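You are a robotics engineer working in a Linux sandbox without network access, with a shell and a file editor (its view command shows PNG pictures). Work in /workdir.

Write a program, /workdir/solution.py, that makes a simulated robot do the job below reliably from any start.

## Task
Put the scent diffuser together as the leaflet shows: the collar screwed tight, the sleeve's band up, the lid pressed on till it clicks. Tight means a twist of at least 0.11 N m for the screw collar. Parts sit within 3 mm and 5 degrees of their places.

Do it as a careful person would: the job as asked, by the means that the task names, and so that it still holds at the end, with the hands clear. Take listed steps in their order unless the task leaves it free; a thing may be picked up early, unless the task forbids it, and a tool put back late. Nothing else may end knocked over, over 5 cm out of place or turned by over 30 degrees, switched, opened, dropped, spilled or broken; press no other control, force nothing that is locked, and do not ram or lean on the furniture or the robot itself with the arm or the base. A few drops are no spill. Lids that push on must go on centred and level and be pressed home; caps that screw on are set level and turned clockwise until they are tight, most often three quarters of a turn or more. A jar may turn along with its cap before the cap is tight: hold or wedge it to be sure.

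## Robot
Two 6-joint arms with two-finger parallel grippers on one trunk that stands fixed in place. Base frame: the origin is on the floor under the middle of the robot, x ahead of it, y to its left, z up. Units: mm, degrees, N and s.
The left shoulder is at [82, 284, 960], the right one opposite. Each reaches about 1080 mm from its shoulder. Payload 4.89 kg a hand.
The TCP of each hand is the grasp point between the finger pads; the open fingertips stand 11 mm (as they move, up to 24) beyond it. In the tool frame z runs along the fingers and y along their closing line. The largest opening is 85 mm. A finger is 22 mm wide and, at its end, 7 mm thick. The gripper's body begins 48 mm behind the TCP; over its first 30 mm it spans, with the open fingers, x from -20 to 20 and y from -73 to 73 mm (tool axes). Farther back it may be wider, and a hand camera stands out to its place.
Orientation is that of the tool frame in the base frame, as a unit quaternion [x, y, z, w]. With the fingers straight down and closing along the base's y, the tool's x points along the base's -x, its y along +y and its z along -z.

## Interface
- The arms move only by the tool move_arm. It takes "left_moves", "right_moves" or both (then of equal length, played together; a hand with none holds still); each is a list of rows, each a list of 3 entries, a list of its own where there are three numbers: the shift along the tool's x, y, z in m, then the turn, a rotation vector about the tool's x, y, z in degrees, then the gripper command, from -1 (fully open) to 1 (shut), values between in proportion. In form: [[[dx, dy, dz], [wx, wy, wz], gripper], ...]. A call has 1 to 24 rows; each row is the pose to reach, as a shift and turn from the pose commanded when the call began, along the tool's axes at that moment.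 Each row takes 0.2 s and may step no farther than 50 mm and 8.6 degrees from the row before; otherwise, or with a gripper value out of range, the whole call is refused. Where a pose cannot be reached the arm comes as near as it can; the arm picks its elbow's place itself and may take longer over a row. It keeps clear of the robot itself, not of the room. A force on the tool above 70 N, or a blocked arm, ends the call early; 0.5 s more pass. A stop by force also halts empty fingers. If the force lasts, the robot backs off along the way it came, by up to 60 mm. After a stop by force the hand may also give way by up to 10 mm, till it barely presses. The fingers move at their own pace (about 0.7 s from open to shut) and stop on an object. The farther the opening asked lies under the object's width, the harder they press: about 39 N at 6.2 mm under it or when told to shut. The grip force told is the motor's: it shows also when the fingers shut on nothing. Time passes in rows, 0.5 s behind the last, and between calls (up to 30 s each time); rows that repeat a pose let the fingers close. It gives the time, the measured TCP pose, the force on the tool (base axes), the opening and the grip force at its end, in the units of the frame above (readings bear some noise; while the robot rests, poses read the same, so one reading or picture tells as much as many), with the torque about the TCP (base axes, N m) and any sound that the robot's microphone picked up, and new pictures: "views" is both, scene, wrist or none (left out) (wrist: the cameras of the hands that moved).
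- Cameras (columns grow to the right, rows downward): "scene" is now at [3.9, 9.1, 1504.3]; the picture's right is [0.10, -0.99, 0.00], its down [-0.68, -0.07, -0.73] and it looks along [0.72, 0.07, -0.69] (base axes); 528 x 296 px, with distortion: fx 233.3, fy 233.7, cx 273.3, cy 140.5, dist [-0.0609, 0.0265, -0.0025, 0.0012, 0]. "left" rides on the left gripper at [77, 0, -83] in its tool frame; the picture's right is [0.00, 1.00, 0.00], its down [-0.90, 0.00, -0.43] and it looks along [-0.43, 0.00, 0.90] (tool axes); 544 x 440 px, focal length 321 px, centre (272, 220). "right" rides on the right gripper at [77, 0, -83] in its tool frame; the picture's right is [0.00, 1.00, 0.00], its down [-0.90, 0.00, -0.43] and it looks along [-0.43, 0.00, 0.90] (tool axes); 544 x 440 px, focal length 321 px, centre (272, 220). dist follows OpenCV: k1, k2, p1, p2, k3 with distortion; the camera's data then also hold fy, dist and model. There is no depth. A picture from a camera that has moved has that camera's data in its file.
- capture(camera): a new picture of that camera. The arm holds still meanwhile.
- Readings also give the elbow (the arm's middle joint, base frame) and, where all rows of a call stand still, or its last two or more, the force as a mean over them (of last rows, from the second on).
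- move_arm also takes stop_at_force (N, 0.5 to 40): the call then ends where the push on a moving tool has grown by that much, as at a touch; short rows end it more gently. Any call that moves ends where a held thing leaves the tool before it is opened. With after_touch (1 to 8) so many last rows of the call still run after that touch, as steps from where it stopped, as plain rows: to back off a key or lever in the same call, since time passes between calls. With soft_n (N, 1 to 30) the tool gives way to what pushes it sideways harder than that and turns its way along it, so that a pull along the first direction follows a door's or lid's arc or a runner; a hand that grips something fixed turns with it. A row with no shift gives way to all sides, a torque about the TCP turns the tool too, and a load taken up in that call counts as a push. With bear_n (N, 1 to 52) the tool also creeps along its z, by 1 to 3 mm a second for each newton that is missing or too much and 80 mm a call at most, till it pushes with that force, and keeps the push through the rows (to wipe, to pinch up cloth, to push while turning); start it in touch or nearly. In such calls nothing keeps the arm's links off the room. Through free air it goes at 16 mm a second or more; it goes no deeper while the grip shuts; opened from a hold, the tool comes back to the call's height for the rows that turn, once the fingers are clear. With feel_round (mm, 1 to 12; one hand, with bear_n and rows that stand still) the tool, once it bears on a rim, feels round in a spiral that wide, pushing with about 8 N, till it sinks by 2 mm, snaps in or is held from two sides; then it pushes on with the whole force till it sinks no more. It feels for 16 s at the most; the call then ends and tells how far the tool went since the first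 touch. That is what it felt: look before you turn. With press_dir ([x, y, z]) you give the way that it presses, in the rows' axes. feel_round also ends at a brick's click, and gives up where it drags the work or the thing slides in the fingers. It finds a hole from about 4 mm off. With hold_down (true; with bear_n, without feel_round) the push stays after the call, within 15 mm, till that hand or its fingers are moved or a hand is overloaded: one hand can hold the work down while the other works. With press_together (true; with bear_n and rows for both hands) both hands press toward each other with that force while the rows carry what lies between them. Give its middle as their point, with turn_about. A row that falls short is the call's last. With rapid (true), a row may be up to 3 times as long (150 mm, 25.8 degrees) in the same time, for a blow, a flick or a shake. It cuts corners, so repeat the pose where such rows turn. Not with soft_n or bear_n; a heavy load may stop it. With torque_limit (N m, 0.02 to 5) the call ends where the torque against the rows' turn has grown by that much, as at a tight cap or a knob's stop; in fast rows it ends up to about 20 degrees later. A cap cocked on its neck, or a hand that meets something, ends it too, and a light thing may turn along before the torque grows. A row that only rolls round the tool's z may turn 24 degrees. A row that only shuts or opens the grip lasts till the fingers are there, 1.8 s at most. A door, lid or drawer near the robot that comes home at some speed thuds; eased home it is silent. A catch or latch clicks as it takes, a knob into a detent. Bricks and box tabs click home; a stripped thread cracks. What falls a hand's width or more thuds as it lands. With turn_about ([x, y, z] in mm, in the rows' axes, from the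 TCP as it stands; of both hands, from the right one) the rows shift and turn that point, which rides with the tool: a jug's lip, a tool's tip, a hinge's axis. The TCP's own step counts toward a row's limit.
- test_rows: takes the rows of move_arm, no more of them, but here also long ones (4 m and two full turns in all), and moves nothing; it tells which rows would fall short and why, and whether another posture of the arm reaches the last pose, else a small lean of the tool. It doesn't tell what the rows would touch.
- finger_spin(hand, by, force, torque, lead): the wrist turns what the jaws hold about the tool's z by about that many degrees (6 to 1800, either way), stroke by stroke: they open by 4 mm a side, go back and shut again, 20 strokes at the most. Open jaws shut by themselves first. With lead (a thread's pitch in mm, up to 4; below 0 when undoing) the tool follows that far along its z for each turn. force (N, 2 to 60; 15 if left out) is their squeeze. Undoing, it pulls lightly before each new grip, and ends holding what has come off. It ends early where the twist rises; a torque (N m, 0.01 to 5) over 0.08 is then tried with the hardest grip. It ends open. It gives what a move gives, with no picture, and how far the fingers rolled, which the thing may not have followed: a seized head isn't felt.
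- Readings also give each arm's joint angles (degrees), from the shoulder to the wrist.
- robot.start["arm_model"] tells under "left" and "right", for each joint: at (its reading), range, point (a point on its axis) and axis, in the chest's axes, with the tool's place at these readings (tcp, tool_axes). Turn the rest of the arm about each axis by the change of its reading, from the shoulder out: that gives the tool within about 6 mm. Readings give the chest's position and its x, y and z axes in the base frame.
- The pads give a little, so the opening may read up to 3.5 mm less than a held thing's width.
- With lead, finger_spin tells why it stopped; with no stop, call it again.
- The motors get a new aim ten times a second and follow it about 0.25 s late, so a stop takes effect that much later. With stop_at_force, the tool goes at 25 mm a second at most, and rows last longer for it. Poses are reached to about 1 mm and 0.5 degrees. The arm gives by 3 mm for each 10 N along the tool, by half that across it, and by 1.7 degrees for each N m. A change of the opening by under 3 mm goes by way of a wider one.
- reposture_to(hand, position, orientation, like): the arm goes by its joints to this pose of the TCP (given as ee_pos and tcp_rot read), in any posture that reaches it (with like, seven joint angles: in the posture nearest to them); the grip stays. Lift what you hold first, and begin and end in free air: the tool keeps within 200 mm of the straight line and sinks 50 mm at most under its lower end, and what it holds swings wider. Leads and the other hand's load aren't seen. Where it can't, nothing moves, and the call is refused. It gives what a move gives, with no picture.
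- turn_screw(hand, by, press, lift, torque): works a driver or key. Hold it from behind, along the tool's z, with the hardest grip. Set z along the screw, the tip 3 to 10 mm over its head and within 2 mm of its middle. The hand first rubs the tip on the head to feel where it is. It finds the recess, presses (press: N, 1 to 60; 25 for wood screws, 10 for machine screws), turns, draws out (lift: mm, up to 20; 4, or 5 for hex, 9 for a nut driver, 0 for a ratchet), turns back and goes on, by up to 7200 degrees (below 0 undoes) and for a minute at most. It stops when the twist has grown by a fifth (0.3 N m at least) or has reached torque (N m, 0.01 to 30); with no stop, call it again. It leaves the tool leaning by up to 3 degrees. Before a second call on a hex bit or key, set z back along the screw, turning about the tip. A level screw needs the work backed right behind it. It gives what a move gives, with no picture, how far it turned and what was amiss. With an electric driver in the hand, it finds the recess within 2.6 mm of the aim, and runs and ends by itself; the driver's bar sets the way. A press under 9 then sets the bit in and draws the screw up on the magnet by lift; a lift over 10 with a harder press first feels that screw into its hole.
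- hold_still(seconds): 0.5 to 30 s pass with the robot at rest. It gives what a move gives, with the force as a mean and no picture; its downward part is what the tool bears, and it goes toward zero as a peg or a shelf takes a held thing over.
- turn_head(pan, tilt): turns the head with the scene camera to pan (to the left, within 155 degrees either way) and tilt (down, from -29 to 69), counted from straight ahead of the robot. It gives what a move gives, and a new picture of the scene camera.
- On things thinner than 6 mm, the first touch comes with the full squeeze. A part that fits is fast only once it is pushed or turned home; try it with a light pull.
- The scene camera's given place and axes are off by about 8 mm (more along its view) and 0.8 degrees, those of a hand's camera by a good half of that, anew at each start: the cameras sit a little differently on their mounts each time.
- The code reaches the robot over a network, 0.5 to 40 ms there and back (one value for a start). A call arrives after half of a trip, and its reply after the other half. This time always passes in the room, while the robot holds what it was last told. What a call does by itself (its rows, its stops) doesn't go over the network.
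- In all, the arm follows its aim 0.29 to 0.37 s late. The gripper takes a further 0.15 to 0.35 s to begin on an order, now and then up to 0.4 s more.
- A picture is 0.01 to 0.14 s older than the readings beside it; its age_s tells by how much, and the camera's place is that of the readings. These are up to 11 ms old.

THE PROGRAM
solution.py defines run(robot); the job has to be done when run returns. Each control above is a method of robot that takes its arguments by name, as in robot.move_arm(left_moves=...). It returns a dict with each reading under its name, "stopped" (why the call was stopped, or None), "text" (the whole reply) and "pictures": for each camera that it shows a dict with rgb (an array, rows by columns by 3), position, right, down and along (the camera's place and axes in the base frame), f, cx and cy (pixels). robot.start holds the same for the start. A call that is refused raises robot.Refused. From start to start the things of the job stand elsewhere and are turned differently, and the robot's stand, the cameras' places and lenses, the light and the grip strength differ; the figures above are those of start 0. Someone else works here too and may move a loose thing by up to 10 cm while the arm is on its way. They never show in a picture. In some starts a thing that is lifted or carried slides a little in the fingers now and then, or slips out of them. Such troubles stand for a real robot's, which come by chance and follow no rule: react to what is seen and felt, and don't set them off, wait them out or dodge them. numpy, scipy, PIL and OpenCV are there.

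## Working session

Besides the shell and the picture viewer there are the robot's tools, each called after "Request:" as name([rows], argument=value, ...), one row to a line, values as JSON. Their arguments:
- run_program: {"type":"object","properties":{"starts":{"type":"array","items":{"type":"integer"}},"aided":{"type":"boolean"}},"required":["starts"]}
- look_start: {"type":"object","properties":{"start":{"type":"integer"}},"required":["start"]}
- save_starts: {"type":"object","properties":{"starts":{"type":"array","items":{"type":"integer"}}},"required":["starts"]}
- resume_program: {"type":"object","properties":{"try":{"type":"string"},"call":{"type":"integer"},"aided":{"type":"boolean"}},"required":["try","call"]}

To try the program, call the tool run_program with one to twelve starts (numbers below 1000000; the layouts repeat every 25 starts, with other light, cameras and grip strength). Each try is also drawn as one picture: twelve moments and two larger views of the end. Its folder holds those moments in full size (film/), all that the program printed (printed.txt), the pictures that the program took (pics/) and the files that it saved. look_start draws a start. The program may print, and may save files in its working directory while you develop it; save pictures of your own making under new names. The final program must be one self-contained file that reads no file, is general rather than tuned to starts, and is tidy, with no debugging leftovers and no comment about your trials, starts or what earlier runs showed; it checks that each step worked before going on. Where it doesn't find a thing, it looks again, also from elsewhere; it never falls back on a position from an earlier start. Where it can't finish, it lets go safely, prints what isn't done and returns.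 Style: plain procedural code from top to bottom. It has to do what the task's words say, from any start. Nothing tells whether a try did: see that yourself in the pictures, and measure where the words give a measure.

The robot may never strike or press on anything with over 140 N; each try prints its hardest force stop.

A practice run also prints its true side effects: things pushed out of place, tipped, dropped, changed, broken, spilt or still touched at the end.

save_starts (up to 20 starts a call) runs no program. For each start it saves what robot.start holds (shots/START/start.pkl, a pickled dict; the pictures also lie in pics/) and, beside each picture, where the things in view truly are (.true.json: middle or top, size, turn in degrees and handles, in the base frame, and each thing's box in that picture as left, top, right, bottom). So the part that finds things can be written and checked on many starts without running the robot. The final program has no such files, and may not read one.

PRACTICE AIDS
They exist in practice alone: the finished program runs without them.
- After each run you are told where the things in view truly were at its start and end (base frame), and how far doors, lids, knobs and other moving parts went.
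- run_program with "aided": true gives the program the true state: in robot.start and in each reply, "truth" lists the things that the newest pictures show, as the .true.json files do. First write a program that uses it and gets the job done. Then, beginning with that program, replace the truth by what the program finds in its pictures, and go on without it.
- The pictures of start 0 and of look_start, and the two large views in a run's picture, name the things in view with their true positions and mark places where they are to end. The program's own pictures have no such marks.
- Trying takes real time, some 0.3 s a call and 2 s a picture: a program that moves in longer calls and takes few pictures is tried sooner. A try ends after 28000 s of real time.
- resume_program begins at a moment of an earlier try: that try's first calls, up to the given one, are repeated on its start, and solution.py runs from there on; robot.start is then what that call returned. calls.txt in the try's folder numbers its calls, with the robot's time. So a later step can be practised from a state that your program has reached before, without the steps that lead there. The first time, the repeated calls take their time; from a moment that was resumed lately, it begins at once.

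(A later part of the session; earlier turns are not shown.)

```bash
cd /workdir && cat src/e_look.py src/f_job.py
```

```text
# ---------------------------------------------------------------- looking

SEARCH_ORDER = ['base', 'block', 'sleeve', 'flask', 'collar', 'lid', 'nozzle']
OVERVIEW = [(-70, 0, 480), (-35, 22, 500), (-10, -12, 480), (15, 22, 500), (50, 0, 480)]  # heading, tilt, distance


def aimed_at(point, heading, tilt, distance):
    """The tool pose from which the hand's camera looks at a point."""
    axes = hand_axes(heading, tilt)
    return pose_of(point - distance * hand_axes(heading, tilt + CAMERA_SLANT)[:, 2] - axes @ CAMERA_PLACE, axes)


def survey(job, hand, spot):
    """Pictures of the table around a spot, from several sides."""
    use(job, hand)
    views = []
    for heading, tilt, distance in OVERVIEW:
        pose = aimed_at([*spot[:2], job.table], heading * SIDE[hand], tilt, distance)
        pose[:2, 3] = np.clip(pose[:2, 3], [380, -320], [900, 320])
        while not reachable(hand, pose) and pose[0, 3] > 380:
            pose = shifted(pose, [-15, 0, 0])
        if reachable(hand, pose):
            travel(job, hand, pose)
            views.append(snapshot(job, hand))
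    return views


def close_views(job, hand, point, sweep, count):
    """Pictures of a point from nearby, from headings that are spread over the sweep where the arm allows."""
    use(job, hand)
    middle = bearing(point - [60, 286 * SIDE[hand], 0])
    choices = np.array(list(product(middle + np.arange(-120, 121, 10), (0, 10, 20, 30, 40), (190, 220, 260, 310))))
    poses = np.array([aimed_at(point, *choice) for choice in choices])
    cost = effort(job, hand, poses, 85, scene(job), back=0) + choices[:, 2] / 5
    room, height, _ = clearances(job, poses, load_balls(job, hand), scene(job))
    cost[(room < 20) | (height < 110) | (poses[:, 2, 3] < point[2] + 50)] = np.inf
    if np.isinf(cost).all():
        raise Setback('the camera cannot get near enough')
    direction = np.sign(wrapped(middle - bearing(-here(job, hand)[:, 0]))) or 1
    views = []
    for heading in middle + direction * np.linspace(-sweep / 2, sweep / 2, count):
        travel(job, hand, poses[np.argmin(cost + abs(choices[:, 0] - heading))])
        views.append(snapshot(job, hand))
    return views


def measure(job, views, name, play):
    """A thing's pose as these views show it near its known place, or None if it is not there."""
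    pose = fit_nearby(job, views, name, job.things[name], play)
    return pose if support(job, views, name, pose) > SURE else None


def gone(job, views, name):
    """Tells whether these views look onto a thing's known place and show that it is no longer there."""
    pose = job.things[name]
    points = outward(pose, outline(name, UP)[:, :3])
    views = [view for view in views if sample(clear_of_fingers(job, view), project(job, view, points)).mean() > 0.6]
    in_sight = sum(len(visible_edges(job, view, name, pose)[0]) for view in views) > 70
    return in_sight and support(job, views, name, fit_nearby(job, views, name, pose, 3)) < 0.42


def take_stock(job, views):
    """Forgets the things that have left their places and searches the views for all that are missing."""
    for name in [name for name in job.things if gone(job, views, name)]:
        del job.things[name]
    for name in SEARCH_ORDER:
        if name not in [*job.things, *job.mounted, job.held]:
            pose = search(job, views, name)
            if pose is not None:
                job.things[name] = pose


def seek(job, name):
    """Finds a thing and the base, looking again from further places as long as one of them does not show."""
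    first = job.active
    second = first if job.held else OTHER[first]
    left, right = (job.spot + [60, 210 * side, 0] for side in (1, -1))
    for hand, spot in [(first, job.focus), (second, job.focus), (second, job.spot), (second, left), (second, right),
                       (first, right), (first, left), (first, job.spot - [170, 0, 0])]:
        take_stock(job, survey(job, hand, spot))
        if name in job.things and 'base' in job.things:
            return
    raise Setback(f'the {name if "base" in job.things else "base"} was not found')


def get_bearings(job):
    """Surveys the table with both hands, finds the things and calibrates both cameras."""
    head = job.robot.start['pictures']['scene']
    views = {}
    for hand in SIDE:
        job.spot = head['position'] + np.multiply(head['along'], (job.table - head['position'][2]) / head['along'][2])
        job.corner = job.spot[:2] - CELL * CELLS / 2
        views[hand] = survey(job, hand, job.spot + job.setbacks * np.array([25, 25 * SIDE[hand], 0]))
        calibrate(job, hand, views[hand])
        job.tint[hand] = table_tint(views[hand])
        job.table = table_height(job, views[hand])
    job.things, job.focus = {}, job.spot
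    take_stock(job, views['left'] + views['right'])
    map_table(job, views['left'] + views['right'])
    if 'base' not in job.things:
        seek(job, 'base')
    for hand in ('right', 'left'):
        nearest = min(job.things, key=lambda name: np.linalg.norm(job.things[name][:2, 3] - [60, 420 * SIDE[hand]]))
        point = (2 * middle_of('base', job.things['base']) + middle_of(nearest, job.things[nearest])) / 3
        calibrate_on_parts(job, hand, views[hand] + close_views(job, hand, point, 180, 4))
        job.level[hand] = job.things['base'][2, 3]


def inspect(job, hand):
    """Measures the base from nearby with this hand's camera and gives the pictures."""
    for _ in range(3):
        if 'base' not in job.things:
            seek(job, 'base')
        base = job.things['base']
        base[2, 3] = job.level[hand]
        top = max(HOME.get(name, 0) + height_of(name) for name in ['base', *job.mounted])
        views = close_views(job, hand, outward(base, UP * (top / 2 + 10)), 80, 2)
        pose = measure(job, views, 'base', 7.5)
        if pose is not None:
            job.things['base'], job.measured_by = pose, hand
            return views
        job.focus = job.things.pop('base')[:3, 3]
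    raise Setback('the base cannot be measured')


# ---------------------------------------------------------------- planning how to hold a part

RISE = 24  # how high over what is mounted a part is brought in


def grasp_at(job, name, pose, heading, tilt):
    """The tool pose that holds a part with the fingers as low on it as its seat allows."""
    axes = hand_axes(heading, tilt)
    along = -axes[:, 2] @ pose[:3, 2]
    height = FINGER_FLOOR[name] + 8 * abs(along) + 11 * np.sqrt(max(1 - along ** 2, 0))
    point = outward(pose, UP * (height if along > -0.1 else min(height, height_of(name) - height)))
    point[2] = max(point[2], job.table + 2.5 + 8 * abs(axes[2, 2]) + 11 * abs(axes[2, 0]))
    return pose_of(point - axes[:, 2] * (fingertip(WIDTH[name]) - 8), axes)


def grasp_headings(name, pose):
    if 8 < lean(pose) < 172:
        return bearing(pose[:, 2]) + np.array([0, 180])
    return bearing(pose[:, 0]) + np.arange(0, 360, 90 if name == 'flask' else 15)


def equivalents(name, poses):
    """All the poses of a part that are as good as these, because they differ by a turn about its axis."""
    turns = [pose_of(rotation=turn('z', angle)) for angle in range(0, 360, 90 if name == 'flask' else 15)]
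    return np.array([pose @ one for pose in poses for one in turns])


def entry_height(job, name):
    """How far over its seat a part just clears what is already mounted."""
    return max(HOME.get(other, 0) + height_of(other) for other in ['base', *job.mounted]) - SEAT[name]


def placing_effort(job, hand, name, places, rise, start):
    """How awkward it is to go from the start to each of the tool poses in which a part is set down."""
    cost = np.full(len(places), np.inf)
    fit = (places[:, 2, 2] < -0.15) & (abs(places[:, 2, 1]) < 0.3) & reachable(hand, shifted(places, UP * rise))
    swing = abs(arm_strain(hand, places[fit])[1] - arm_strain(hand, start)[1])
    if fit.any():
        cost[fit] = effort(job, hand, places[fit], WIDTH[name] + 14, without(scene(job), name), ['base', *job.mounted])
        cost[fit] += swing / 15 + 100 * abs(places[fit, 2, 1])
    return cost


def plan_transfer(job, name, pose, goals, rise):
    """The best hand and grasp that take a part from a pose to one of the goals, or None."""
    best = None
    angles = list(product(grasp_headings(name, pose), range(-70, 46, 5)))
    picks = np.array([grasp_at(job, name, pose, *pair) for pair in angles])
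    goals = equivalents(name, goals)
    lift = max(goals[0, 2, 3] - pose[2, 3], 0) + rise
    for hand in SIDE:
        costs = effort(job, hand, picks, WIDTH[name] + 20, scene(job, **{name: pose}), [name]) + 6 * (hand != job.active)
        costs[~reachable(hand, shifted(picks, UP * lift))] = np.inf
        for k in np.argsort(costs)[:np.isfinite(costs).sum()]:
            if best and costs[k] > best.cost:
                break
            places = goals @ np.linalg.inv(pose) @ picks[k]
            cost = costs[k] + placing_effort(job, hand, name, places, rise, picks[k]).min()
            if cost < (best.cost if best else np.inf):
                best = SimpleNamespace(cost=cost, hand=hand, heading=angles[k][0], tilt=angles[k][1])
    return best


def plan_mounting(job, name, pose):
    return plan_transfer(job, name, pose, [seat_of(job, name)], entry_height(job, name) + RISE)


def roomy_spots(job, name):
    """Spots of the table, well apart from each other, where a part can be set down. The roomiest come first."""
    points = np.insert(grid_points(job)[::3, ::3].reshape(-1, 2), 2, job.table + 10, axis=1)
    room = np.min([room_at(job, points)] + [distance_to(other, pose, points)
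                                            for other, pose in scene(job).items() if other != name], 0)
    merit = np.minimum(room, 110) - np.hypot(points[:, 0] - 620, points[:, 1]) / 10
    merit[room < height_of(name) / 2 + 25] = -np.inf
    spots = []
    while len(spots) < 6 and np.isfinite(merit).any():
        spots.append(points[merit.argmax()] - UP * 10)
        merit[np.linalg.norm(points - spots[-1], axis=1) < 50] = -np.inf
    return spots


def rests_at(name, spot):
    """The poses in which a part can be left at a spot of the table."""
    tilts = [96] if name == 'nozzle' else [0, 90]
    return [shifted(resting(name, tilt, heading), spot) for tilt in tilts for heading in range(0, 360, 30)]


def plan_stopover(job, name):
    """For a part that no grasp takes to its seat: where to set it down so that one will, and how to get it there."""
    options = []
    for spot in roomy_spots(job, name):
        for rest in rests_at(name, spot):
            first = plan_transfer(job, name, job.things[name], [rest], RISE)
            second = first and plan_mounting(job, name, rest)
            if first:
                options.append((first.cost + (second.cost if second else 1000), first, rest))
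        if any(cost < 250 for cost, _, _ in options):
            break
    if not options:
        raise Setback(f'no hand can take hold of the {name}')
    return min(options, key=lambda option: option[0])[1:]


# ---------------------------------------------------------------- picking and placing

HOVER = 70  # how far back along its fingers the hand stops for a last look


def centred(grasp):
    """A part's pose in the tool frame once the fingers have squared it up between them."""
    y, z = np.array([0.0, 1.0, 0.0]), unit(grasp[:3, 2] * [1, 0, 1])
    return pose_of(grasp[:3, 3] * [1, 0, 1], np.c_[np.cross(y, z), y, z])


def confirm(job, views, name):
    """Measures a part anew before it is taken, and checks that the tall things have kept their places."""
    pose = measure(job, views, name, 6)
    if pose is None or gone(job, views[-1:], name):
        job.ruled_out.append((name, job.things[name]))
        raise Setback(f'the {name} is not where it was')
    job.things[name] = pose
    for other in job.things:
        if other != name and height_of(other) > 60 and job.setbacks < 3 and gone(job, views, other):
            raise Setback(f'the {other} is not where it was')
    if name in ('collar', 'sleeve'):
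        swapped = fit_nearby(job, views, name, flipped(name, pose), 1.5)
        if support(job, views, name, swapped) > support(job, views, name, pose) + 0.02:
            job.ruled_out.append((name, pose))
            raise Setback(f'the {name} lies the other way round')


def pick_up(job, name, plan):
    """Takes hold of a part after a close look at it."""
    hand, heading, tilt = plan.hand, plan.heading, plan.tilt
    job.focus = middle_of(name, job.things[name])
    views = close_views(job, hand, job.focus, 90, 2)
    confirm(job, views, name)
    grasp = grasp_at(job, name, job.things[name], heading, tilt)
    travel(job, hand, shifted(grasp, -HOVER * grasp[:3, 2]), WIDTH[name] + 20)
    confirm(job, views + [snapshot(job, hand)], name)
    pose = job.things[name]
    if name == 'flask' or 8 < lean(pose) < 172:
        heading = min(grasp_headings(name, pose), key=lambda other: abs(wrapped(other - heading)))
    grasp = grasp_at(job, name, pose, heading, tilt)
    if feel_to(job, hand, shifted(grasp, -6 * grasp[:3, 2]), 4.5) or feel_to(job, hand, grasp, 2):
        if np.linalg.norm((here(job, hand) - grasp)[:3, 3]) > 3:
            raise Setback(f'the hand met something on its way to the {name}')
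    align(job, hand, grasp)
    if abs(set_fingers(job, hand, 0) - WIDTH[name]) > 3:
        raise Setback(f'the fingers did not close on the {name} as they should')
    job.held, job.grasp = name, centred(np.linalg.inv(here(job, hand)) @ job.things.pop(name))
    job.ruled_out, job.sounds = [], ''


def follow_slide(job, view):
    """Measures how the part now sits in the fingers. Tells whether it has slid."""
    name, axes, old = job.held, view.tool[:3, :3], view.tool @ job.grasp
    wide, near, across = np.arange(-20, 20.1, 1), np.arange(-2, 2.1, 0.5), [-0.8, 0, 0.8]
    kept = best_nudge(job, [view], name, old, [near[2:-2], across, near[2:-2], [0], [0], [0]], axes)
    new = best_nudge(job, [view], name, old, [wide, across, wide + 5, [0], [0], [0]], axes)
    new = best_nudge(job, [view], name, new, [near, across, near, [0], [0], [0]], axes)
    slid = support(job, [view], name, new) > support(job, [view], name, kept) + 0.07
    if slid:
        job.grasp = centred(np.linalg.inv(view.tool) @ refine(job, [view], name, new, [3, 0.5, 3, 0, 0, 0], axes))
        view.load = load_points(job)
    return slid


def carry(job, hand, goals, rise):
    """Brings the held part to a little above the handiest of the goals and gives that one."""
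    places = equivalents(job.held, goals) @ np.linalg.inv(job.grasp)
    costs = placing_effort(job, hand, job.held, places, rise, here(job, hand))
    if np.isinf(costs).all():
        raise Setback(f'the {job.held} cannot be brought to its place')
    travel(job, hand, shifted(places[costs.argmin()], UP * rise))
    return places[costs.argmin()] @ job.grasp


def target_of(job, name):
    """Where a part is to be set. The nozzle and the collar follow the flask's neck."""
    seat = seat_of(job, name)
    if name in ('nozzle', 'collar'):
        seat[:2, 3] = outward(scene(job)['flask'], UP * height_of('flask'))[:2]
    return seat


def lower(job, hand, name, goal):
    """One go at lowering the held part into its seat from above it. Tells whether it got there."""
    place = goal @ np.linalg.inv(job.grasp)
    mouth = shifted(place, UP * (MOUTH[name] + 4))
    align(job, hand, shifted(place, UP * (here(job, hand) - place)[2, 3]))
    touched = feel_to(job, hand, mouth, 3.5)
    if follow_slide(job, snapshot(job, hand)):
        return False
    if not touched:
        align(job, hand, mouth)
        if MOUTH[name] < 25 or not feel_to(job, hand, shifted(place, UP * 8), 2.5):
            feel_to(job, hand, shifted(place, UP * -6), 1.3)
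    for options in ({}, {'feel_round': 3}):
        if (here(job, hand) - place)[2, 3] > 2:
            play(job, hand, [job.aim[hand]] * 6, bear_n=7, press_dir=downward(job, hand), **options)
            if (here(job, hand) - place)[2, 3] < 3.5:
                break
    return abs((here(job, hand) - place)[2, 3]) < 3.5


def insert(job, hand, name):
    """Carries the held part to its seat and sets it in, beginning again from above where that fails."""
    failures, inspected = 0, False
    for _ in range(8):
        goal = carry(job, hand, [target_of(job, name)], entry_height(job, name) + RISE)
        view = snapshot(job, hand)
        if follow_slide(job, view):
            continue
        base = measure(job, [view], 'base', 3)
        if not inspected and (base is None or np.linalg.norm((base - job.things['base'])[:2, 3]) > 1.5):
            inspected = bool(inspect(job, hand))
            continue
        if lower(job, hand, name, goal):
            return
        failures, inspected = failures + 1, False
        if failures == 3:
            break
    raise Setback(f'the {name} does not go in')


def let_go(job, hand):
    """Opens the fingers and draws the hand back along them."""
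    if job.held:
        job.things[job.held] = here(job, hand) @ job.grasp
    job.held = None
    set_fingers(job, hand, min(job.reply[hand + '_finger_gap'] + 14, 85))
    glide(job, hand, shifted(job.aim[hand], -HOVER * job.aim[hand][:3, 2]), pace=20)


def set_down(job, hand, goals):
    """Leaves the held part at rest in one of these poses."""
    goal = carry(job, hand, goals, RISE + (MOUTH['nozzle'] if job.held == 'nozzle' else 0))
    follow_slide(job, snapshot(job, hand))
    place = goal @ np.linalg.inv(job.grasp)
    align(job, hand, shifted(place, UP * (here(job, hand) - place)[2, 3]))
    if not feel_to(job, hand, shifted(place, UP * 6), 3):
        feel_to(job, hand, shifted(place, UP * -12), 1.3, force=3)
    let_go(job, hand)


def sits(job, name, pose, heights=SEAT):
    """Tells whether a part in this pose is centred and level on the base, and at least as deep as the heights say."""
    miss = middle_of(name, pose) - middle_of(name, seat_of(job, name, heights))
    return np.hypot(*miss[:2]) < 3 and HOME[name] - heights[name] - 3 < miss[2] < 3 and lean(pose) < 5


def check_seat(job, hand, name, heights=SEAT):
    """Looks whether a part sits as it should and notes it as mounted if so."""
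    views = inspect(job, hand)
    near = np.arange(-3, 3.1, 1)
    pose = best_nudge(job, views, name, seat_of(job, name), [near, near, np.arange(-8, 9, 1), [0], [0], [0]])
    pose = refine(job, views, name, pose, [2, 2, 2, 1, 1, 2])
    if support(job, views, name, pose) < SURE - 0.06 or not sits(job, name, pose, heights):
        raise Setback(f'the {name} does not sit as it should')
    job.things.pop(name, None)
    job.mounted[name] = np.linalg.inv(job.things['base']) @ pose


def mount(job, name):
    """Takes a part from wherever it is and sets it on its seat."""
    if name not in job.things or 'base' not in job.things:
        seek(job, name)
    if sits(job, name, job.things[name]):
        return check_seat(job, job.active, name)
    for _ in range(4):
        plan = plan_mounting(job, name, job.things[name])
        if plan:
            break
        plan, rest = plan_stopover(job, name)
        pick_up(job, name, plan)
        set_down(job, plan.hand, [rest])
    else:
        raise Setback(f'no hand can bring the {name} to its place')
    if job.measured_by != plan.hand:
        inspect(job, plan.hand)
    pick_up(job, name, plan)
    insert(job, plan.hand, name)
    if name == 'lid':
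        press_till_click(job, plan.hand, (12, 17, 22))
    let_go(job, plan.hand)
    check_seat(job, plan.hand, name)


# ---------------------------------------------------------------- screwing and pressing

TIGHT = 0.11  # N m


def plan_strokes(job, collar):
    """The hand, tilt, first heading and sweep that turn the collar best."""
    headings = np.arange(360, -360, -10)
    best = None
    for hand, tilt in product(SIDE, range(0, 41, 4)):
        poses = np.array([grasp_at(job, 'collar', collar, heading, tilt) for heading in headings])
        free = np.isfinite(effort(job, hand, poses, 42, scene(job), job.mounted, back=45))
        for first in np.flatnonzero(free[:36]):
            sweep = 10 * (np.argmin(np.r_[free[first:first + 19], False]) - 1)
            roll = abs(arm_strain(hand, poses[first + sweep // 20])[1])
            cost = 2 * tilt - sweep / 4 + roll / 20 + 5 * (hand != job.active)
            if sweep >= 40 and (best is None or cost < best[0]):
                best = cost, hand, tilt, headings[first], sweep
    if best is None:
        raise Setback('no hand can turn the collar')
    return best[1:]


def turn_collar(job, hand, collar, sweep, rate, twist):
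    """Turns the collar clockwise, pressing down so that the base stays put. Tells whether it resisted with the twist."""
    poses = [spun('collar', collar, -angle) @ np.linalg.inv(collar) @ job.aim[hand]
             for angle in np.linspace(0, sweep, int(np.ceil(sweep / rate)) + 1)[1:]]
    reply = play(job, hand, poses, bear_n=8, press_dir=downward(job, hand), torque_limit=twist)
    return 'torque' in str(reply['stopped'])


def tighten(job):
    """Screws the collar down stroke by stroke till it is tight."""
    if job.measured_by is None:
        check_seat(job, job.active, 'collar')
    hand, tilt, heading, sweep = plan_strokes(job, scene(job)['collar'])
    if job.measured_by != hand:
        check_seat(job, hand, 'collar')
    collar = pose_of(scene(job)['collar'][:3, 3])
    grasp = grasp_at(job, 'collar', collar, heading, tilt)
    travel(job, hand, shifted(grasp, -45 * grasp[:3, 2]), 42)
    if feel_to(job, hand, grasp, 4):
        raise Setback('the hand met something on its way to the collar')
    snug, firm = False, TIGHT + 0.09
    for _ in range(1800 // sweep):
        align(job, hand, grasp)
        if abs(set_fingers(job, hand, 0) - WIDTH['collar']) > 3:
            raise Setback('the fingers did not close on the collar as they should')
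        if not snug:
            snug = turn_collar(job, hand, collar, sweep, 8, TIGHT)
        elif turn_collar(job, hand, collar, min(sweep, 46), 2, firm):
            break
        else:
            snug, firm = False, max(firm - 0.02, TIGHT + 0.03)
        lowest = grasp_at(job, 'collar', seat_of(job, 'collar', HOME), heading, tilt)[2, 3]
        grasp[2, 3] = max(here(job, hand)[2, 3], lowest)
        set_fingers(job, hand, 42)
        glide(job, hand, grasp)
    else:
        raise Setback('the collar does not get tight')
    let_go(job, hand)
    check_seat(job, hand, 'collar', HOME)


def clicked(job):
    """Tells whether the lid has been heard to snap in, and not to pop out again."""
    return job.sounds.rfind('snap') > job.sounds.rfind('pop')


def press_till_click(job, hand, forces):
    for force in forces:
        if not clicked(job):
            play(job, hand, [job.aim[hand]] * 8, bear_n=force, press_dir=downward(job, hand))


def press_lid(job):
    """Unless the lid has clicked already, presses on its knob with the shut fingertips till it does."""
    if clicked(job):
        return
    hand = job.active
    if job.measured_by != hand:
        check_seat(job, hand, 'lid')
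    knob = outward(scene(job)['lid'], UP * height_of('lid'))
    choices = [(hand_axes(heading, tilt), [11 * np.sign(tilt), 0, fingertip(0)])
               for heading, tilt in product(range(-180, 180, 15), range(0, 46, 5))]
    poses = np.array([pose_of(knob - axes @ tip, axes) for axes, tip in choices])
    costs = effort(job, hand, poses, 0, scene(job), ['lid'], back=30)
    costs[~reachable(hand, shifted(poses, UP * 20))] = np.inf
    above = shifted(poses[costs.argmin()], UP * 20)
    travel(job, hand, above, 0)
    set_fingers(job, hand, 0)
    align(job, hand, above)
    if not feel_to(job, hand, shifted(above, UP * -27), 1.5):
        raise Setback('the fingers did not meet the lid')
    press_till_click(job, hand, (24, 32, 42))
    glide(job, hand, shifted(above, UP * 10), pace=15)
    if not clicked(job):
        raise Setback('the lid has not clicked')
    check_seat(job, hand, 'lid', HOME)


# ---------------------------------------------------------------- the job

def free_hand(job):
    """Gets the working hand empty and clear. What it holds is first set down."""
    hand, name = job.active, job.held
    if name:
        rests = [rest for spot in roomy_spots(job, name) for rest in rests_at(name, spot)]
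        if name == 'nozzle' and 'block' in job.things:
            rests.append(shifted(job.things['block'], UP * NOZZLE_IN_BLOCK))
        if succeeds(job, set_down, hand, rests):
            return
    if job.held:
        feel_to(job, hand, shifted(job.aim[hand], UP * (job.table - here(job, hand)[2, 3])), 3)
    let_go(job, hand)


def succeeds(job, step, *arguments):
    try:
        step(job, *arguments)
    except (Setback, job.robot.Refused) as setback:
        print('Setback:', setback)
        return False
    return True


def persevere(job, step, *parts):
    """Tries a step till it works. After a setback the hand is freed and the part and the base are looked at anew."""
    for job.setbacks in range(8):
        if succeeds(job, step, *parts):
            return True
        succeeds(job, free_hand)
        job.measured_by = None
        for name in parts:
            job.things.pop(name, None)
    return False


def run(robot):
    aim = {hand: tool_pose(robot.start, hand) for hand in SIDE}
    job = SimpleNamespace(
        robot=robot, reply=robot.start, aim=aim, gap={hand: 85 for hand in SIDE}, active=None, sounds='', setbacks=0,
        mount={hand: np.eye(4) for hand in SIDE}, mount_weight={}, tint={}, level={}, measured_by=None,
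        table=np.mean([pose[2, 3] for pose in aim.values()]) - 300, room=np.zeros((CELLS, CELLS)),
        things={}, mounted={}, ruled_out=[], held=None, grasp=None)
    steps = [('find the parts', get_bearings), ('set the flask in', mount, 'flask'),
             ('set the nozzle in', mount, 'nozzle'), ('set the collar on', mount, 'collar'),
             ('screw the collar tight', tighten), ('set the sleeve on', mount, 'sleeve'),
             ('set the lid on', mount, 'lid'), ('press the lid home', press_lid)]
    while steps and persevere(job, *steps[0][1:]):
        steps.pop(0)
    succeeds(job, park, job.active)
    print('Not done: ' + ', '.join(step[0] for step in steps) if steps else 'The diffuser is put together.')
```

```bash
cd /workdir && cat src/z_harness.py dev/common.py dev/ed.py dev/slides.py dev/tr.py dev/ev.sh; ls dev runs
```

```text
# ================================================================ DEV HARNESS
import pickle as _pk, time as _tm, traceback as _tb, builtins as _bi
np.set_printoptions(precision=2, suppress=True, linewidth=200)
_L = SimpleNamespace(calls=[], notes=[], job=None, f=None, truth={}, seen={}, quiet=False)
_TN = {'diffuser base': 'base', 'square flask': 'flask', 'mist nozzle': 'nozzle', 'drying block': 'block', 'screw collar': 'collar', 'diffuser sleeve': 'sleeve', 'diffuser lid': 'lid'}
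def _say(*a):
    _L.f.write('%3d %5.0f ' % (len(_L.calls), _L.clock) + ' '.join(str(x) for x in a) + '\n'); _L.f.flush()
def print(*a):
    _say('PRINT', *a); _bi.print(len(_L.calls), *a)
def _watch(j, h, r):
    for t in r.get('truth') or []:
        n = _TN.get(t['name'])
        if n is None or j is None: continue
        held = j.held == n
        c = inward(tool_pose(r, h), t['centre']) if held else np.array(t['centre'])
        o = _L.seen.get(n)
        if o and o[0] == held and np.linalg.norm(c - o[1]) > 2.5 and not (n == 'collar' and n in j.mounted):
            _say('!! TRUTH', n, 'slid' if held else 'moved', (c - o[1]).round(1), 'to', t['centre'], 'tilt', o[2], '->', t['tilt'], 'down', -tool_pose(r, h)[2, :3] if held else '')
            o = None
        if not o or o[0] != held: _L.seen[n] = held, c, t['tilt']
class _Robot:
    def __init__(s, r): s.r, s.start, s.Refused = r, r.start, r.Refused
    def __getattr__(s, n):
        def call(**k):
            r = getattr(s.r, n)(**k)
            q = {a: b for a, b in r.items() if a not in ('pictures', 'arm_model')}
            q['pictures'] = {c: {a: b for a, b in p.items() if a != 'rgb'} for c, p in (r.get('pictures') or {}).items()}
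            j = _L.job
            st = j and dict(things={a: b.copy() for a, b in j.things.items()}, mount=dict(j.mount), held=j.held, grasp=j.grasp, tint=dict(j.tint), table=j.table, corner=getattr(j,'corner',None), mounted={a: b.copy() for a, b in j.mounted.items()}, level=dict(j.level), active=j.active)
            _L.calls.append((n, k, q, st)); _L.clock = r.get('clock', _L.clock)
            for t in r.get('truth') or []:
                if t['name'] in _TN: _L.truth[_TN[t['name']]] = t
            h = 'left' if 'left_moves' in k else 'right'
            _watch(j, h, r)
            if n == 'move_arm' and (r['stopped'] or r.get('heard') or ('bear_n' in k and 'torque_limit' not in k)):
                _say('   call', h, r[h + '_ee_pos'], 'F', r[h + '_force'], 'T', r[h + '_wrist_torque'], 'gap', r[h + '_finger_gap'], r.get('heard') or '', (r['stopped'] or '').split('): ')[-1][:32], {a: b for a, b in k.items() if a in ('bear_n', 'feel_round')} or '')
            return r
        return call
def _err(name, pose):
    t = _L.truth.get(name)
    if t is None or pose is None: return None
    return '%s lean %.1f/%s' % ((middle_of(name, pose) - t['centre']).round(1), lean(pose), t['tilt']) + (' yaw %.1f' % wrapped(bearing(pose[:, 0]) - t['yaw'], 90) if name in ('base', 'flask', 'block') else '')
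def _wrap(name, after):
    f = globals()[name]
    def g(*a, **k):
        if isinstance(a[0], SimpleNamespace): _L.job = a[0]
        t0 = _tm.process_time(); r = f(*a, **k)
        try:
            m = after(r, *a)
            if m is not None: _say(name, m, '(%.0fs)' % (_tm.process_time() - t0) if _tm.process_time() - t0 > 2 else '')
        except Exception as e: _say(name, 'note failed', repr(e))
        return r
    globals()[name] = g
_wrap('use', lambda r, j, h: None)
_wrap('table_height', lambda r, j, v: r)
_wrap('search', lambda r, j, v, n: '%s %s %s' % (n, _err(n, r), r is not None and '%.2f' % support(j, v, n, r)))
_wrap('measure', lambda r, j, v, n, *p: '%s %s %.2f' % (n, _err(n, r), support(j, v, n, j.things[n] if r is None else r)))
_wrap('gone', lambda r, j, v, n: '%s %s %s' % (n, _err(n, j.things[n]), len(v)) if r else None)
_wrap('calibrate_on_parts', lambda r, j, h, v: '%s %s ' % (h, step_of(j.mount[h])) + ' '.join('%s%s' % (n[:2], (middle_of(n, p) - _L.truth[n]['centre']).round(1)) for n, p in j.things.items() if n in _L.truth))
_wrap('plan_mounting', lambda r, j, n, *a: None if _L.quiet else '%s %s' % (n, r and (r.hand, round(r.cost), round(r.heading), r.tilt)))
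_ps = plan_stopover
def plan_stopover(j, n):
    _L.quiet = True; t0 = _tm.process_time()
    try: r = _ps(j, n)
    finally: _L.quiet = False
    _say('plan_stopover', n, r[0], r[1][:3, 3], r[1][:3, 2], '(%.0fs)' % (_tm.process_time() - t0))
    return r
_wrap('plan_strokes', lambda r, j, c: r)
_wrap('turn_collar', lambda r, j, h, c, sw, rate, tw: '%s %s grip %s' % (r, tw, j.reply[h + '_finger_force']) if rate < 5 else None)
_wrap('pick_up', lambda r, j, n, p: '%s %s gap %s' % (n, _err(n, here(j, p.hand) @ j.grasp), j.reply[p.hand + '_finger_gap']))
_wrap('follow_slide', lambda r, j, v: '%s %s %s %.2f' % (j.held, r, _err(j.held, v.tool @ j.grasp), support(j, [v], j.held, v.tool @ j.grasp)))
_wrap('insert', lambda r, j, h, n: '%s off seat %s' % (n, ((here(j, h) @ j.grasp) - seat_of(j, n))[:3, 3]))
_wrap('set_down', lambda r, j, h, g: 'done')
_wrap('check_seat', lambda r, j, h, n, H=SEAT: '%s off %s truth %s' % (n, middle_of(n, scene(j)[n]) - middle_of(n, seat_of(j, n, H)), _err(n, scene(j)[n])))
_run = run
def run(robot):
    _L.f, _L.clock = open('log.txt', 'w'), 0
    try: _run(_Robot(robot))
    except Exception: _say(_tb.format_exc()); _bi.print(_tb.format_exc()[-600:])
    _say('END cpu %.0f' % _tm.process_time())
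    _pk.dump((_L.calls, _L.job.room), open('calls.pkl', 'wb'))
import sys,pickle,glob,time;sys.path.insert(0,'/workdir/dev')
for f in sorted(glob.glob('/workdir/src/[a-y]_*.py')): exec(compile(open(f).read(),f,'exec'))
from mont import mont
from PIL import Image
np.set_printoptions(precision=2,suppress=True,linewidth=170)
TN={'diffuser base':'base','square flask':'flask','mist nozzle':'nozzle','drying block':'block','screw collar':'collar','diffuser sleeve':'sleeve','diffuser lid':'lid'}
def truth_of(r,T=None):
    T={} if T is None else T
    for t in r.get('truth',[]):
        if t['name'] in TN: T[TN[t['name']]]=pose_of([*t['centre'][:2],t['foot_top_z'][0]],turn('z',t['yaw']))
    return T
def survey(S):
    st,vs=pickle.load(open(f'/workdir/runs/011_start{S}/views.pkl','rb'));T=truth_of(st);V=[]
    for h,r,c in vs: truth_of(c,T);V.append(make_view({**r,'pictures':c['pictures']},h))
    job=SimpleNamespace(mount={h:np.eye(4) for h in SIDE},mount_weight={})
    return job,V,T
def vec(P): return np.r_[P[:3,3],Rotation.from_matrix(P[:3,:3]).as_rotvec(degrees=True)]
def overlay(job,view,things,name=None,Z=4,half=50,mask=False):
    im=(255*(view.rgb/255)**.65).astype(np.uint8)
    if mask: im=(im*(.6+.4*clear_of_fingers(job,view)[...,None])).astype(np.uint8)
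    im=Image.fromarray(im)
    if name: o=(project(job,view,middle_of(name,things[name]))-half).astype(int);im=im.crop((*o,*(o+2*half)))
    else: o=np.zeros(2)
    im=np.array(im.resize((int(im.width*Z),int(im.height*Z)),Image.BICUBIC))
    for n in ([name] if name else things):
        P,N=visible_edges(job,view,n,things[n])
        for u in project(job,view,P):
            q=((u-o+.5)*Z-.5).round().astype(int)
            if 0<=q[0]<im.shape[1]-1 and 0<=q[1]<im.shape[0]-1: im[q[1]:q[1]+1+(Z>2),q[0]:q[0]+1+(Z>2)]=(0,255,0)
    return im[::-1,::-1].copy()
CAM=pose_of([77,0,-83],turn('yz',25.45,0).T@np.array([[0,-1,0],[1,0,0],[0,0,1.]]))
def fileview(f,gap=85):
    import json
    c=json.load(open(f[:-4]+'.json'));c['rgb']=np.array(Image.open(f).convert('RGB'));h='left' if 'left' in f else 'right'
    T=pose_of(c['position'],np.array([c['right'],c['down'],c['along']]).T)@np.linalg.inv(CAM)
    return make_view({'pictures':{h:c},h+'_ee_pos':T[:3,3],h+'_tcp_rot':Rotation.from_matrix(T[:3,:3]).as_quat(),h+'_finger_gap':gap},h)
import json,os
def load_run(run):
    run=glob.glob(f'/workdir/runs/{run}*')[0];calls,room=pickle.load(open(run+'/calls.pkl','rb'));idx={}
    for f in glob.glob(run+'/pics/*.json'):
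        if 'true' not in f: idx.setdefault(tuple(json.load(open(f))['position']),[]).append(f[:-5]+'.png')
    views={};used={}
    for i,(n,k,r,st) in enumerate(calls,1):
        for h,p in r['pictures'].items():
            if h in SIDE and idx:
                key=tuple(np.round(p['position'],1).tolist());fs=sorted(idx[key],key=lambda f:int(os.path.basename(f).split('_')[0]));u=used[key]=used.get(key,-1)+1
                views[i]=(fs[min(u,len(fs)-1)],h)
    def view(i):
        f,h=views[i];r=calls[i-1][2];return make_view({**r,'pictures':{h:{**r['pictures'][h],'rgb':np.array(Image.open(f).convert('RGB'))}}},h)
    def job(i): return SimpleNamespace(**calls[i-1][3],ruled_out=[],room=room,reply=calls[i-1][2])
    return SimpleNamespace(calls=calls,views=views,view=view,job=job,dir=run)
def tr_of(r,name):
    for t in r.get('truth') or []:
        if TN.get(t['name'])==name: return t
def held_log(R):
    for i,(n,k,r,st) in enumerate(R.calls,1):
        if st and st['held'] and n=='move_arm':
            h='left' if 'left_moves' in k else 'right';t=tr_of(r,st['held']);T=tool_pose(r,h)
            yield i,h,st['held'],r,t,(inward(T,t['centre'])-middle_of(st['held'],st['grasp']) if t else None)
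def sub(f,a,b,n=1):
    p='/workdir/src/'+f;s=open(p).read();assert s.count(a)>=1,(f,a);assert n==0 or s.count(a)==n,(f,a,s.count(a));open(p,'w').write(s.replace(a,b))
def fn(f,name,new):
    import re
    p='/workdir/src/'+f;s=open(p).read();a=s.index('def '+name+'(');m=re.search(r'\n\n\n(?=\S)',s[a:]);b=a+m.start() if m else len(s.rstrip('\n'))
    new=new.strip('\n')
    open(p,'w').write(s[:a]+new+s[b:] if new else s[:a].rstrip('\n')+s[b:])
exec(open('dev/common.py').read())
n_c=0
for run in sorted(glob.glob('runs/0[1-9][0-9]_start*')):
    if not os.path.exists(run+'/calls.pkl') or run[5:8]<(sys.argv[1] if len(sys.argv)>1 else '013'): continue
    try: calls,_=pickle.load(open(run+'/calls.pkl','rb'))
    except Exception: continue
    ref=None;prev=None
    for i,(n,k,r,st) in enumerate(calls,1):
        if n!='move_arm': continue
        h='left' if 'left_moves' in k else 'right';held=st and st['held']
        if held and ref is None:
            t=tr_of(prev,held);n_c+=1
            if t: ref=inward(tool_pose(prev,h),t['centre']);t0=prev['clock'];p0=np.array(prev[h+'_ee_pos']);j=0
        if not held: ref=None
        elif ref is not None:
            j+=1;t=tr_of(r,held);lost='left the' in str(r['stopped'])
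            if t or lost:
                c=inward(tool_pose(r,h),t['centre']) if t else ref+999
                if np.linalg.norm(c-ref)>2.6:
                    print(run[5:],i,held,'LOST' if lost else 'slid %s'%(c-ref).round(0),'call#%d t %.1f-%.1f'%(j,prev['clock']-t0,r['clock']-t0),'from',(np.array(prev[h+'_ee_pos'])-p0).round(0),'to',(np.array(r[h+'_ee_pos'])-p0).round(0),'grip',prev[h+'_finger_force'],'tilt',t and t['tilt'],'Fz',r[h+'_force'][2]);ref=c
        prev=r
print(n_c,'carries')
exec(open('dev/common.py').read())
R=load_run(sys.argv[1]);a,b=int(sys.argv[2]),int(sys.argv[3]);names=sys.argv[4:]
for i,(n,k,r,st) in enumerate(R.calls,1):
    if a<=i<=b and n=='move_arm':
        h='left' if 'left_moves' in k else 'right';T=tool_pose(r,h)
        print(i,h[0],len(k[h+'_moves']),r[h+'_ee_pos'],'hd %.0f tl %.0f'%(bearing(-T[:,0]),np.degrees(np.arcsin(T[2,0]))*-1),'F',r[h+'_force'],'g',r[h+'_finger_gap'],st and st['held'] or '',' '.join('%s%s/%s'%(m[:2],[int(x) for x in t['centre']],t['tilt']) for m in names for t in [tr_of(r,m)] if t),'PIC' if 'views' in k else '',k.get('bear_n',''),'S' if r['stopped'] else '',r.get('heard') or '')
#!/bin/sh
for d in runs/$1*; do echo "== $d"; grep -E "${2:-!!|PRINT|Traceback|Error|turn_collar|snap|thud|left the}" $d/log.txt | cut -c1-${3:-190}; done
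dev:
ba.py
build.sh
cal2.py
cam.py
common.py
d1.py
d2.py
d3.py
d4.py
d5.py
d6.py
d7.py
d8.py
d9.py
e1.py
e10.py
e11.py
e12.py
e2.py
e3.py
e4.py
e5.py
e6.py
e7.py
e8.py
e9.py
ed.py
ev.sh
inhand.pkl
lib0.py
lib1.py
m.png
m1.png
m2.png
meas.py
mont.py
o.png
plot.py
slides.py
src_v1
summ.py
tmp.py
tr.py
tw.py
v1.py
v2.py

runs:
002_start1
004_start1
005_start12
006_start12
007_start12
008_start12
009_start12
010_start12
011_start0
011_start14
011_start18
011_start23
012_start4
013_start2
014_start0
014_start2
014_start6
015_start26
015_start27
015_start28
015_start29
015_start30
015_start32
015_start33
015_start34
016_start29
016_start32
016_start35
016_start36
017_start35
018_start29
018_start35
018_start36
018_start37
018_start38
018_start39
019_start38
020_start36
021_start38
022_start38
023_start29
023_start40
023_start41
023_start42
023_start43
023_start44
023_start45
023_start46
023_start47
023_start48
023_start49
023_start50
```

```bash
cd /workdir && python3 dev/slides.py 013 | cut -c1-190; cat dev/build.sh; cat dev/tmp.py | head -60
```

```text
013_start2 61 flask slid [ 7.  1. 13.] call#3 t 3.0-5.5 from [ 0.  1. 52.] to [91. 53. 52.] grip 36.7 tilt 1 Fz 0.2
013_start2 69 flask slid [ 4. -1. -3.] call#11 t 29.7-46.6 from [91. 53. 42.] to [91. 54. 38.] grip 37.1 tilt 13 Fz 8.3
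015_start26 238 sleeve slid [-0.  1.  5.] call#1 t 0.0-2.7 from [0. 0. 0.] to [  0.   0. 127.] grip 24.3 tilt 3 Fz -0.5
015_start26 299 lid slid [-0.  1.  5.] call#2 t 2.7-6.2 from [  0.   0. 149.] to [ 71. 107. 147.] grip 24.9 tilt 0 Fz 0.1
015_start34 52 flask LOST call#1 t 0.0-2.3 from [0. 0. 0.] to [-2.  0. 62.] grip 28.5 tilt 0 Fz 0.2
015_start34 125 collar LOST call#2 t 2.7-4.9 from [  0.   0. 126.] to [-17. 108. 127.] grip 27.0 tilt 0 Fz -0.9
016_start35 782 lid LOST call#1 t 0.0-2.8 from [0. 0. 0.] to [  0.  -0. 131.] grip 22.6 tilt 0 Fz -0.8
016_start35 815 lid slid [0. 0. 4.] call#2 t 3.1-5.8 from [  1.   0. 148.] to [ 78. -74. 149.] grip 22.4 tilt 0 Fz 0.4
018_start37 116 collar slid [0. 0. 4.] call#2 t 2.9-6.2 from [ -0.  -1. 126.] to [172.  23. 125.] grip 34.8 tilt 0 Fz 0.5
018_start37 248 sleeve LOST call#1 t 0.0-2.5 from [0. 0. 0.] to [ 0.  0. 99.] grip 34.6 tilt 0 Fz -0.8
018_start37 313 lid LOST call#1 t 0.0-3.0 from [0. 0. 0.] to [  0.  -0. 138.] grip 34.2 tilt 0 Fz -0.4
018_start38 256 sleeve slid [ 0. -0.  4.] call#1 t 0.0-3.0 from [0. 0. 0.] to [ -1.   0. 127.] grip 37.4 tilt 0 Fz -0.3
018_start38 257 sleeve slid [ 1. -0.  4.] call#2 t 3.0-5.9 from [ -1.   0. 127.] to [-48. 118. 127.] grip 37.3 tilt 0 Fz -0.5
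023_start42 62 flask slid [-0.  0.  4.] call#2 t 2.1-4.7 from [-0. -1. 61.] to [-85.  66.  62.] grip 20.6 tilt 1 Fz -0.4
023_start43 65 flask LOST call#1 t 0.0-2.6 from [0. 0. 0.] to [-0. -0. 63.] grip 38.9 tilt 90 Fz 1.0
023_start43 213 nozzle slid [2. 0. 2.] call#4 t 6.4-8.4 from [-162.  -46.   93.] to [-162.  -45.   73.] grip 39.5 tilt 0 Fz -0.5
023_start43 379 sleeve slid [1. 0. 3.] call#6 t 8.7-14.1 from [135.  19. 126.] to [135.  19.  45.] grip 38.7 tilt 0 Fz -1.0
023_start44 200 sleeve slid [-0.  1. 39.] call#1 t 0.0-2.8 from [0. 0. 0.] to [  0.   0. 126.] grip 33.7 tilt 1 Fz -0.9
023_start44 201 sleeve slid [-4.  0. -1.] call#2 t 2.8-6.2 from [  0.   0. 126.] to [ -29. -189.  133.] grip 33.7 tilt 5 Fz 9.5
023_start44 202 sleeve slid [-4.  4. -3.] call#3 t 6.2-7.8 from [ -29. -189.  133.] to [ -30. -190.  129.] grip 33.3 tilt 11 Fz 13.1
023_start44 209 sleeve slid [ 0. -3.  2.] call#10 t 15.7-18.4 from [ -24. -189.  154.] to [ -82. -172.  185.] grip 33.9 tilt 10 Fz -0.9
023_start44 225 sleeve slid [ 6. -1.  0.] call#26 t 40.2-53.5 from [ -20. -193.  123.] to [ -21. -196.  101.] grip 34.1 tilt 3 Fz 0.0
023_start44 231 sleeve LOST call#32 t 60.7-63.4 from [ -52. -242.  185.] to [ -67. -200.  186.] grip 33.7 tilt 90 Fz 0.4
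023_start47 126 collar slid [0. 0. 4.] call#1 t 0.0-2.9 from [0. 0. 0.] to [ -0.   0. 128.] grip 27.8 tilt 1 Fz 0.2
023_start47 226 sleeve slid [ 1. -0. 27.] call#1 t 0.0-2.9 from [0. 0. 0.] to [ -1.   2. 126.] grip 27.6 tilt 1 Fz -1.2
023_start47 258 lid slid [ 0. -1.  4.] call#1 t 0.0-3.1 from [0. 0. 0.] to [ -0.  -0. 148.] grip 27.3 tilt 0 Fz 0.0
023_start47 260 lid slid [-0.  1.  3.] call#3 t 6.8-7.8 from [ 18. 212. 148.] to [ 19. 212. 149.] grip 25.9 tilt 0 Fz -0.6
148 carries
cd /workdir; if [ "$1" = final ]; then cat src/[a-y]_*.py > solution.py; else cat src/[a-z]_*.py > solution.py; fi; python3 -m pyflakes solution.py 2>/dev/null; python3 -c "import ast;ast.parse(open('solution.py').read())"; wc -l solution.py
exec(open('dev/common.py').read())
for run,name in (('023_start43','sleeve'),('023_start46','collar')):
    R=load_run(run);idx=sorted(R.views)[:10];V=[R.view(i) for i in idx];job=R.job(idx[-1]+1)
    job.room=np.zeros((CELLS,CELLS));job.things={k:v for k,v in job.things.items() if SEARCH_ORDER.index(k)<SEARCH_ORDER.index(name)}
    T={}
    for i in idx: truth_of(R.calls[i-1][2],T)
    for score,pose in resting_poses(job,V,name):
        p=fit_nearby(job,V,name,pose,9)
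        print(run,name,'%.2f'%score,'lean %.0f'%lean(pose),(middle_of(name,pose)-middle_of(name,T[name])).round(1),(middle_of(name,p)-middle_of(name,T[name])).round(1),'%.2f'%support(job,V,name,p))
    print('true','%.2f'%support(job,V,name,fit_nearby(job,V,name,T[name],3)))
R=load_run('023_start43');idx=[i for i in sorted(R.views) if 65<i<=80];V=[R.view(i) for i in idx];job=R.job(80);job.things.pop('flask',None)
t=tr_of(R.calls[79][2],'flask');print(t)
for score,pose in resting_poses(job,V,'flask'):
    p=fit_nearby(job,V,'flask',pose,9)
    print('%.2f'%score,'lean %.0f'%lean(pose),bearing(pose[:,2]).round(),middle_of('flask',pose).round(1),middle_of('flask',p).round(1),'%.2f'%support(job,V,'flask',p))
mont([overlay(job,v,job.things,Z=1) for v in V],'dev/o.png',3)
```

```bash
cd /workdir && grep -v "search .* None" runs/023_start44/log.txt | cut -c1-170 | sed -n '55,110p'; grep -E "END" runs/023*/log.txt
```

```text
194   436 measure sleeve [-1.8  0.6 -0.7] lean 0.0/0 0.88 
199   445 pick_up sleeve [-0.9 -0.3 -0.7] lean 0.0/0 gap 55.9 
201   451 !! TRUTH base moved [ 0. -4.  9.] to [720.0, -62.0, 768.0] tilt 0 -> 10 down 
201   451 !! TRUTH flask moved [ -1. -11.   9.] to [719.0, -68.0, 792.0] tilt 0 -> 15 down 
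201   451 !! TRUTH sleeve slid [-3.8  0.4 -1.1] to [723.0, -50.0, 882.0] tilt 1 -> 5 down [ 0.01 -0.02  1.  ]
202   453 !! TRUTH base moved [ 2.  2. -5.] to [722.0, -60.0, 763.0] tilt 10 -> 5 down 
202   453 !! TRUTH flask moved [ 3.  4. -4.] to [722.0, -64.0, 788.0] tilt 15 -> 11 down 
202   453 !! TRUTH sleeve slid [-4.3  4.1 -2.7] to [724.0, -47.0, 880.0] tilt 5 -> 11 down [-0.   -0.01  1.  ]
204   455 !! TRUTH nozzle moved [  1. -12.   5.] to [721.0, -69.0, 813.0] tilt 0 -> 11 down 
204   455 follow_slide sleeve True [-13.8  -9.8   7.4] lean 0.4/12 0.45 
205   457 !! TRUTH base moved [ 2. -1.  2.] to [724.0, -61.0, 765.0] tilt 5 -> 7 down 
205   457 !! TRUTH flask moved [ 1. -2.  2.] to [723.0, -66.0, 790.0] tilt 11 -> 11 down 
206   458 !! TRUTH base moved [ 1.  1. -6.] to [725.0, -60.0, 759.0] tilt 7 -> 0 down 
206   458 !! TRUTH flask moved [ 2.  7. -7.] to [725.0, -59.0, 783.0] tilt 11 -> 0 down 
206   458 !! TRUTH nozzle moved [ 3.  9. -5.] to [724.0, -60.0, 808.0] tilt 11 -> 0 down 
208   461 follow_slide sleeve False [-13.7  -9.2   7.3] lean 0.3/11 0.42 
208   461 measure base [-2.5  0.6 -1.4] lean 0.0/0 yaw 1.3 0.82 
209   463 !! TRUTH sleeve slid [ 0.1 -2.7  1.6] to [675.0, -39.0, 935.0] tilt 11 -> 10 down [0. 0. 1.]
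212   469 measure base [-0.3  1.5 -1.4] lean 0.0/0 yaw -30.7 0.69 
214   472 follow_slide sleeve True [-8.6 -7.1  4.2] lean 0.2/10 0.53 
217   475 follow_slide sleeve False [-8.8 -6.9  4.2] lean 0.2/10 0.53 
217   475 measure base [-2.4  0.8 -1.4] lean 0.0/0 yaw -32.0 0.77 
222   482    call right [726.1, -58.9, 935.2] F [0.3, 0.3, 0.1] T [0.03, -0.02, 0.0] gap 55.9  the force on the tool changed by 
223   483 follow_slide sleeve False [-7.4 -6.6  4.5] lean 0.3/8 0.52 
224   485    call right [726.5, -58.7, 934.9] F [-0.4, -1.5, 5.7] T [-0.09, 0.07, 0.02] gap 55.9   {'bear_n': 7}
225   498 !! TRUTH sleeve slid [ 6.1 -0.6  0.2] to [729.0, -58.0, 851.0] tilt 10 -> 3 down [0.02 0.01 1.  ]
225   498    call right [725.6, -61.6, 912.8] F [0.5, -0.3, 0.0] T [-0.01, 0.05, -0.01] gap 55.9  it sank and bears again, or is h {'bear_n': 7, 'feel_round': 3}
228   502 follow_slide sleeve False [-3.5 -3.3  5.3] lean 0.2/2 0.51 
228   502 measure base [-1.6  0.7 -1.4] lean 0.0/0 yaw -32.2 0.77 
231   508 !! TRUTH sleeve slid [109.7 -16.8 167.6] to [579.0, -100.0, 768.0] tilt 3 -> 90 down [0. 0. 1.]
231   508    call right [680.3, -65.6, 997.6] F [1.3, -1.3, 0.4] T [-0.02, 0.0, -0.03] gap 11.8  the held thing left the tool; th 
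231   508 PRINT Setback: the sleeve is no longer between the fingers
232   510    call right [680.3, -65.4, 997.7] F [1.0, -1.5, 0.4] T [0.03, 0.02, 0.0] gap 26.1 thud  
233   512 !! TRUTH sleeve moved [-120. -246.    0.] to [247.0, -554.0, 28.0] tilt 90 -> 90 down 
320   706 PRINT Setback: the sleeve was not found
411   910 PRINT Setback: the sleeve was not found
500  1110 PRINT Setback: the sleeve was not found
590  1310 PRINT Setback: the sleeve was not found
678  1510 PRINT Setback: the sleeve was not found
768  1712 PRINT Setback: the sleeve was not found
858  1913 PRINT Setback: the sleeve was not found
861  1924 PRINT Not done: set the sleeve on, set the lid on, press the lid home
861  1924 END cpu 271
runs/023_start29/log.txt:279   626 END cpu 56
runs/023_start40/log.txt:269   602 END cpu 53
runs/023_start41/log.txt:259   578 END cpu 57
runs/023_start42/log.txt:289   608 END cpu 59
runs/023_start43/log.txt:433   911 END cpu 104
runs/023_start44/log.txt:861  1924 END cpu 271
runs/023_start45/log.txt:267   573 END cpu 50
runs/023_start46/log.txt:296   661 END cpu 83
runs/023_start47/log.txt:282   594 END cpu 54
runs/023_start48/log.txt:255   581 END cpu 51
runs/023_start49/log.txt:283   621 END cpu 51
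runs/023_start50/log.txt:305   619 END cpu 58
```

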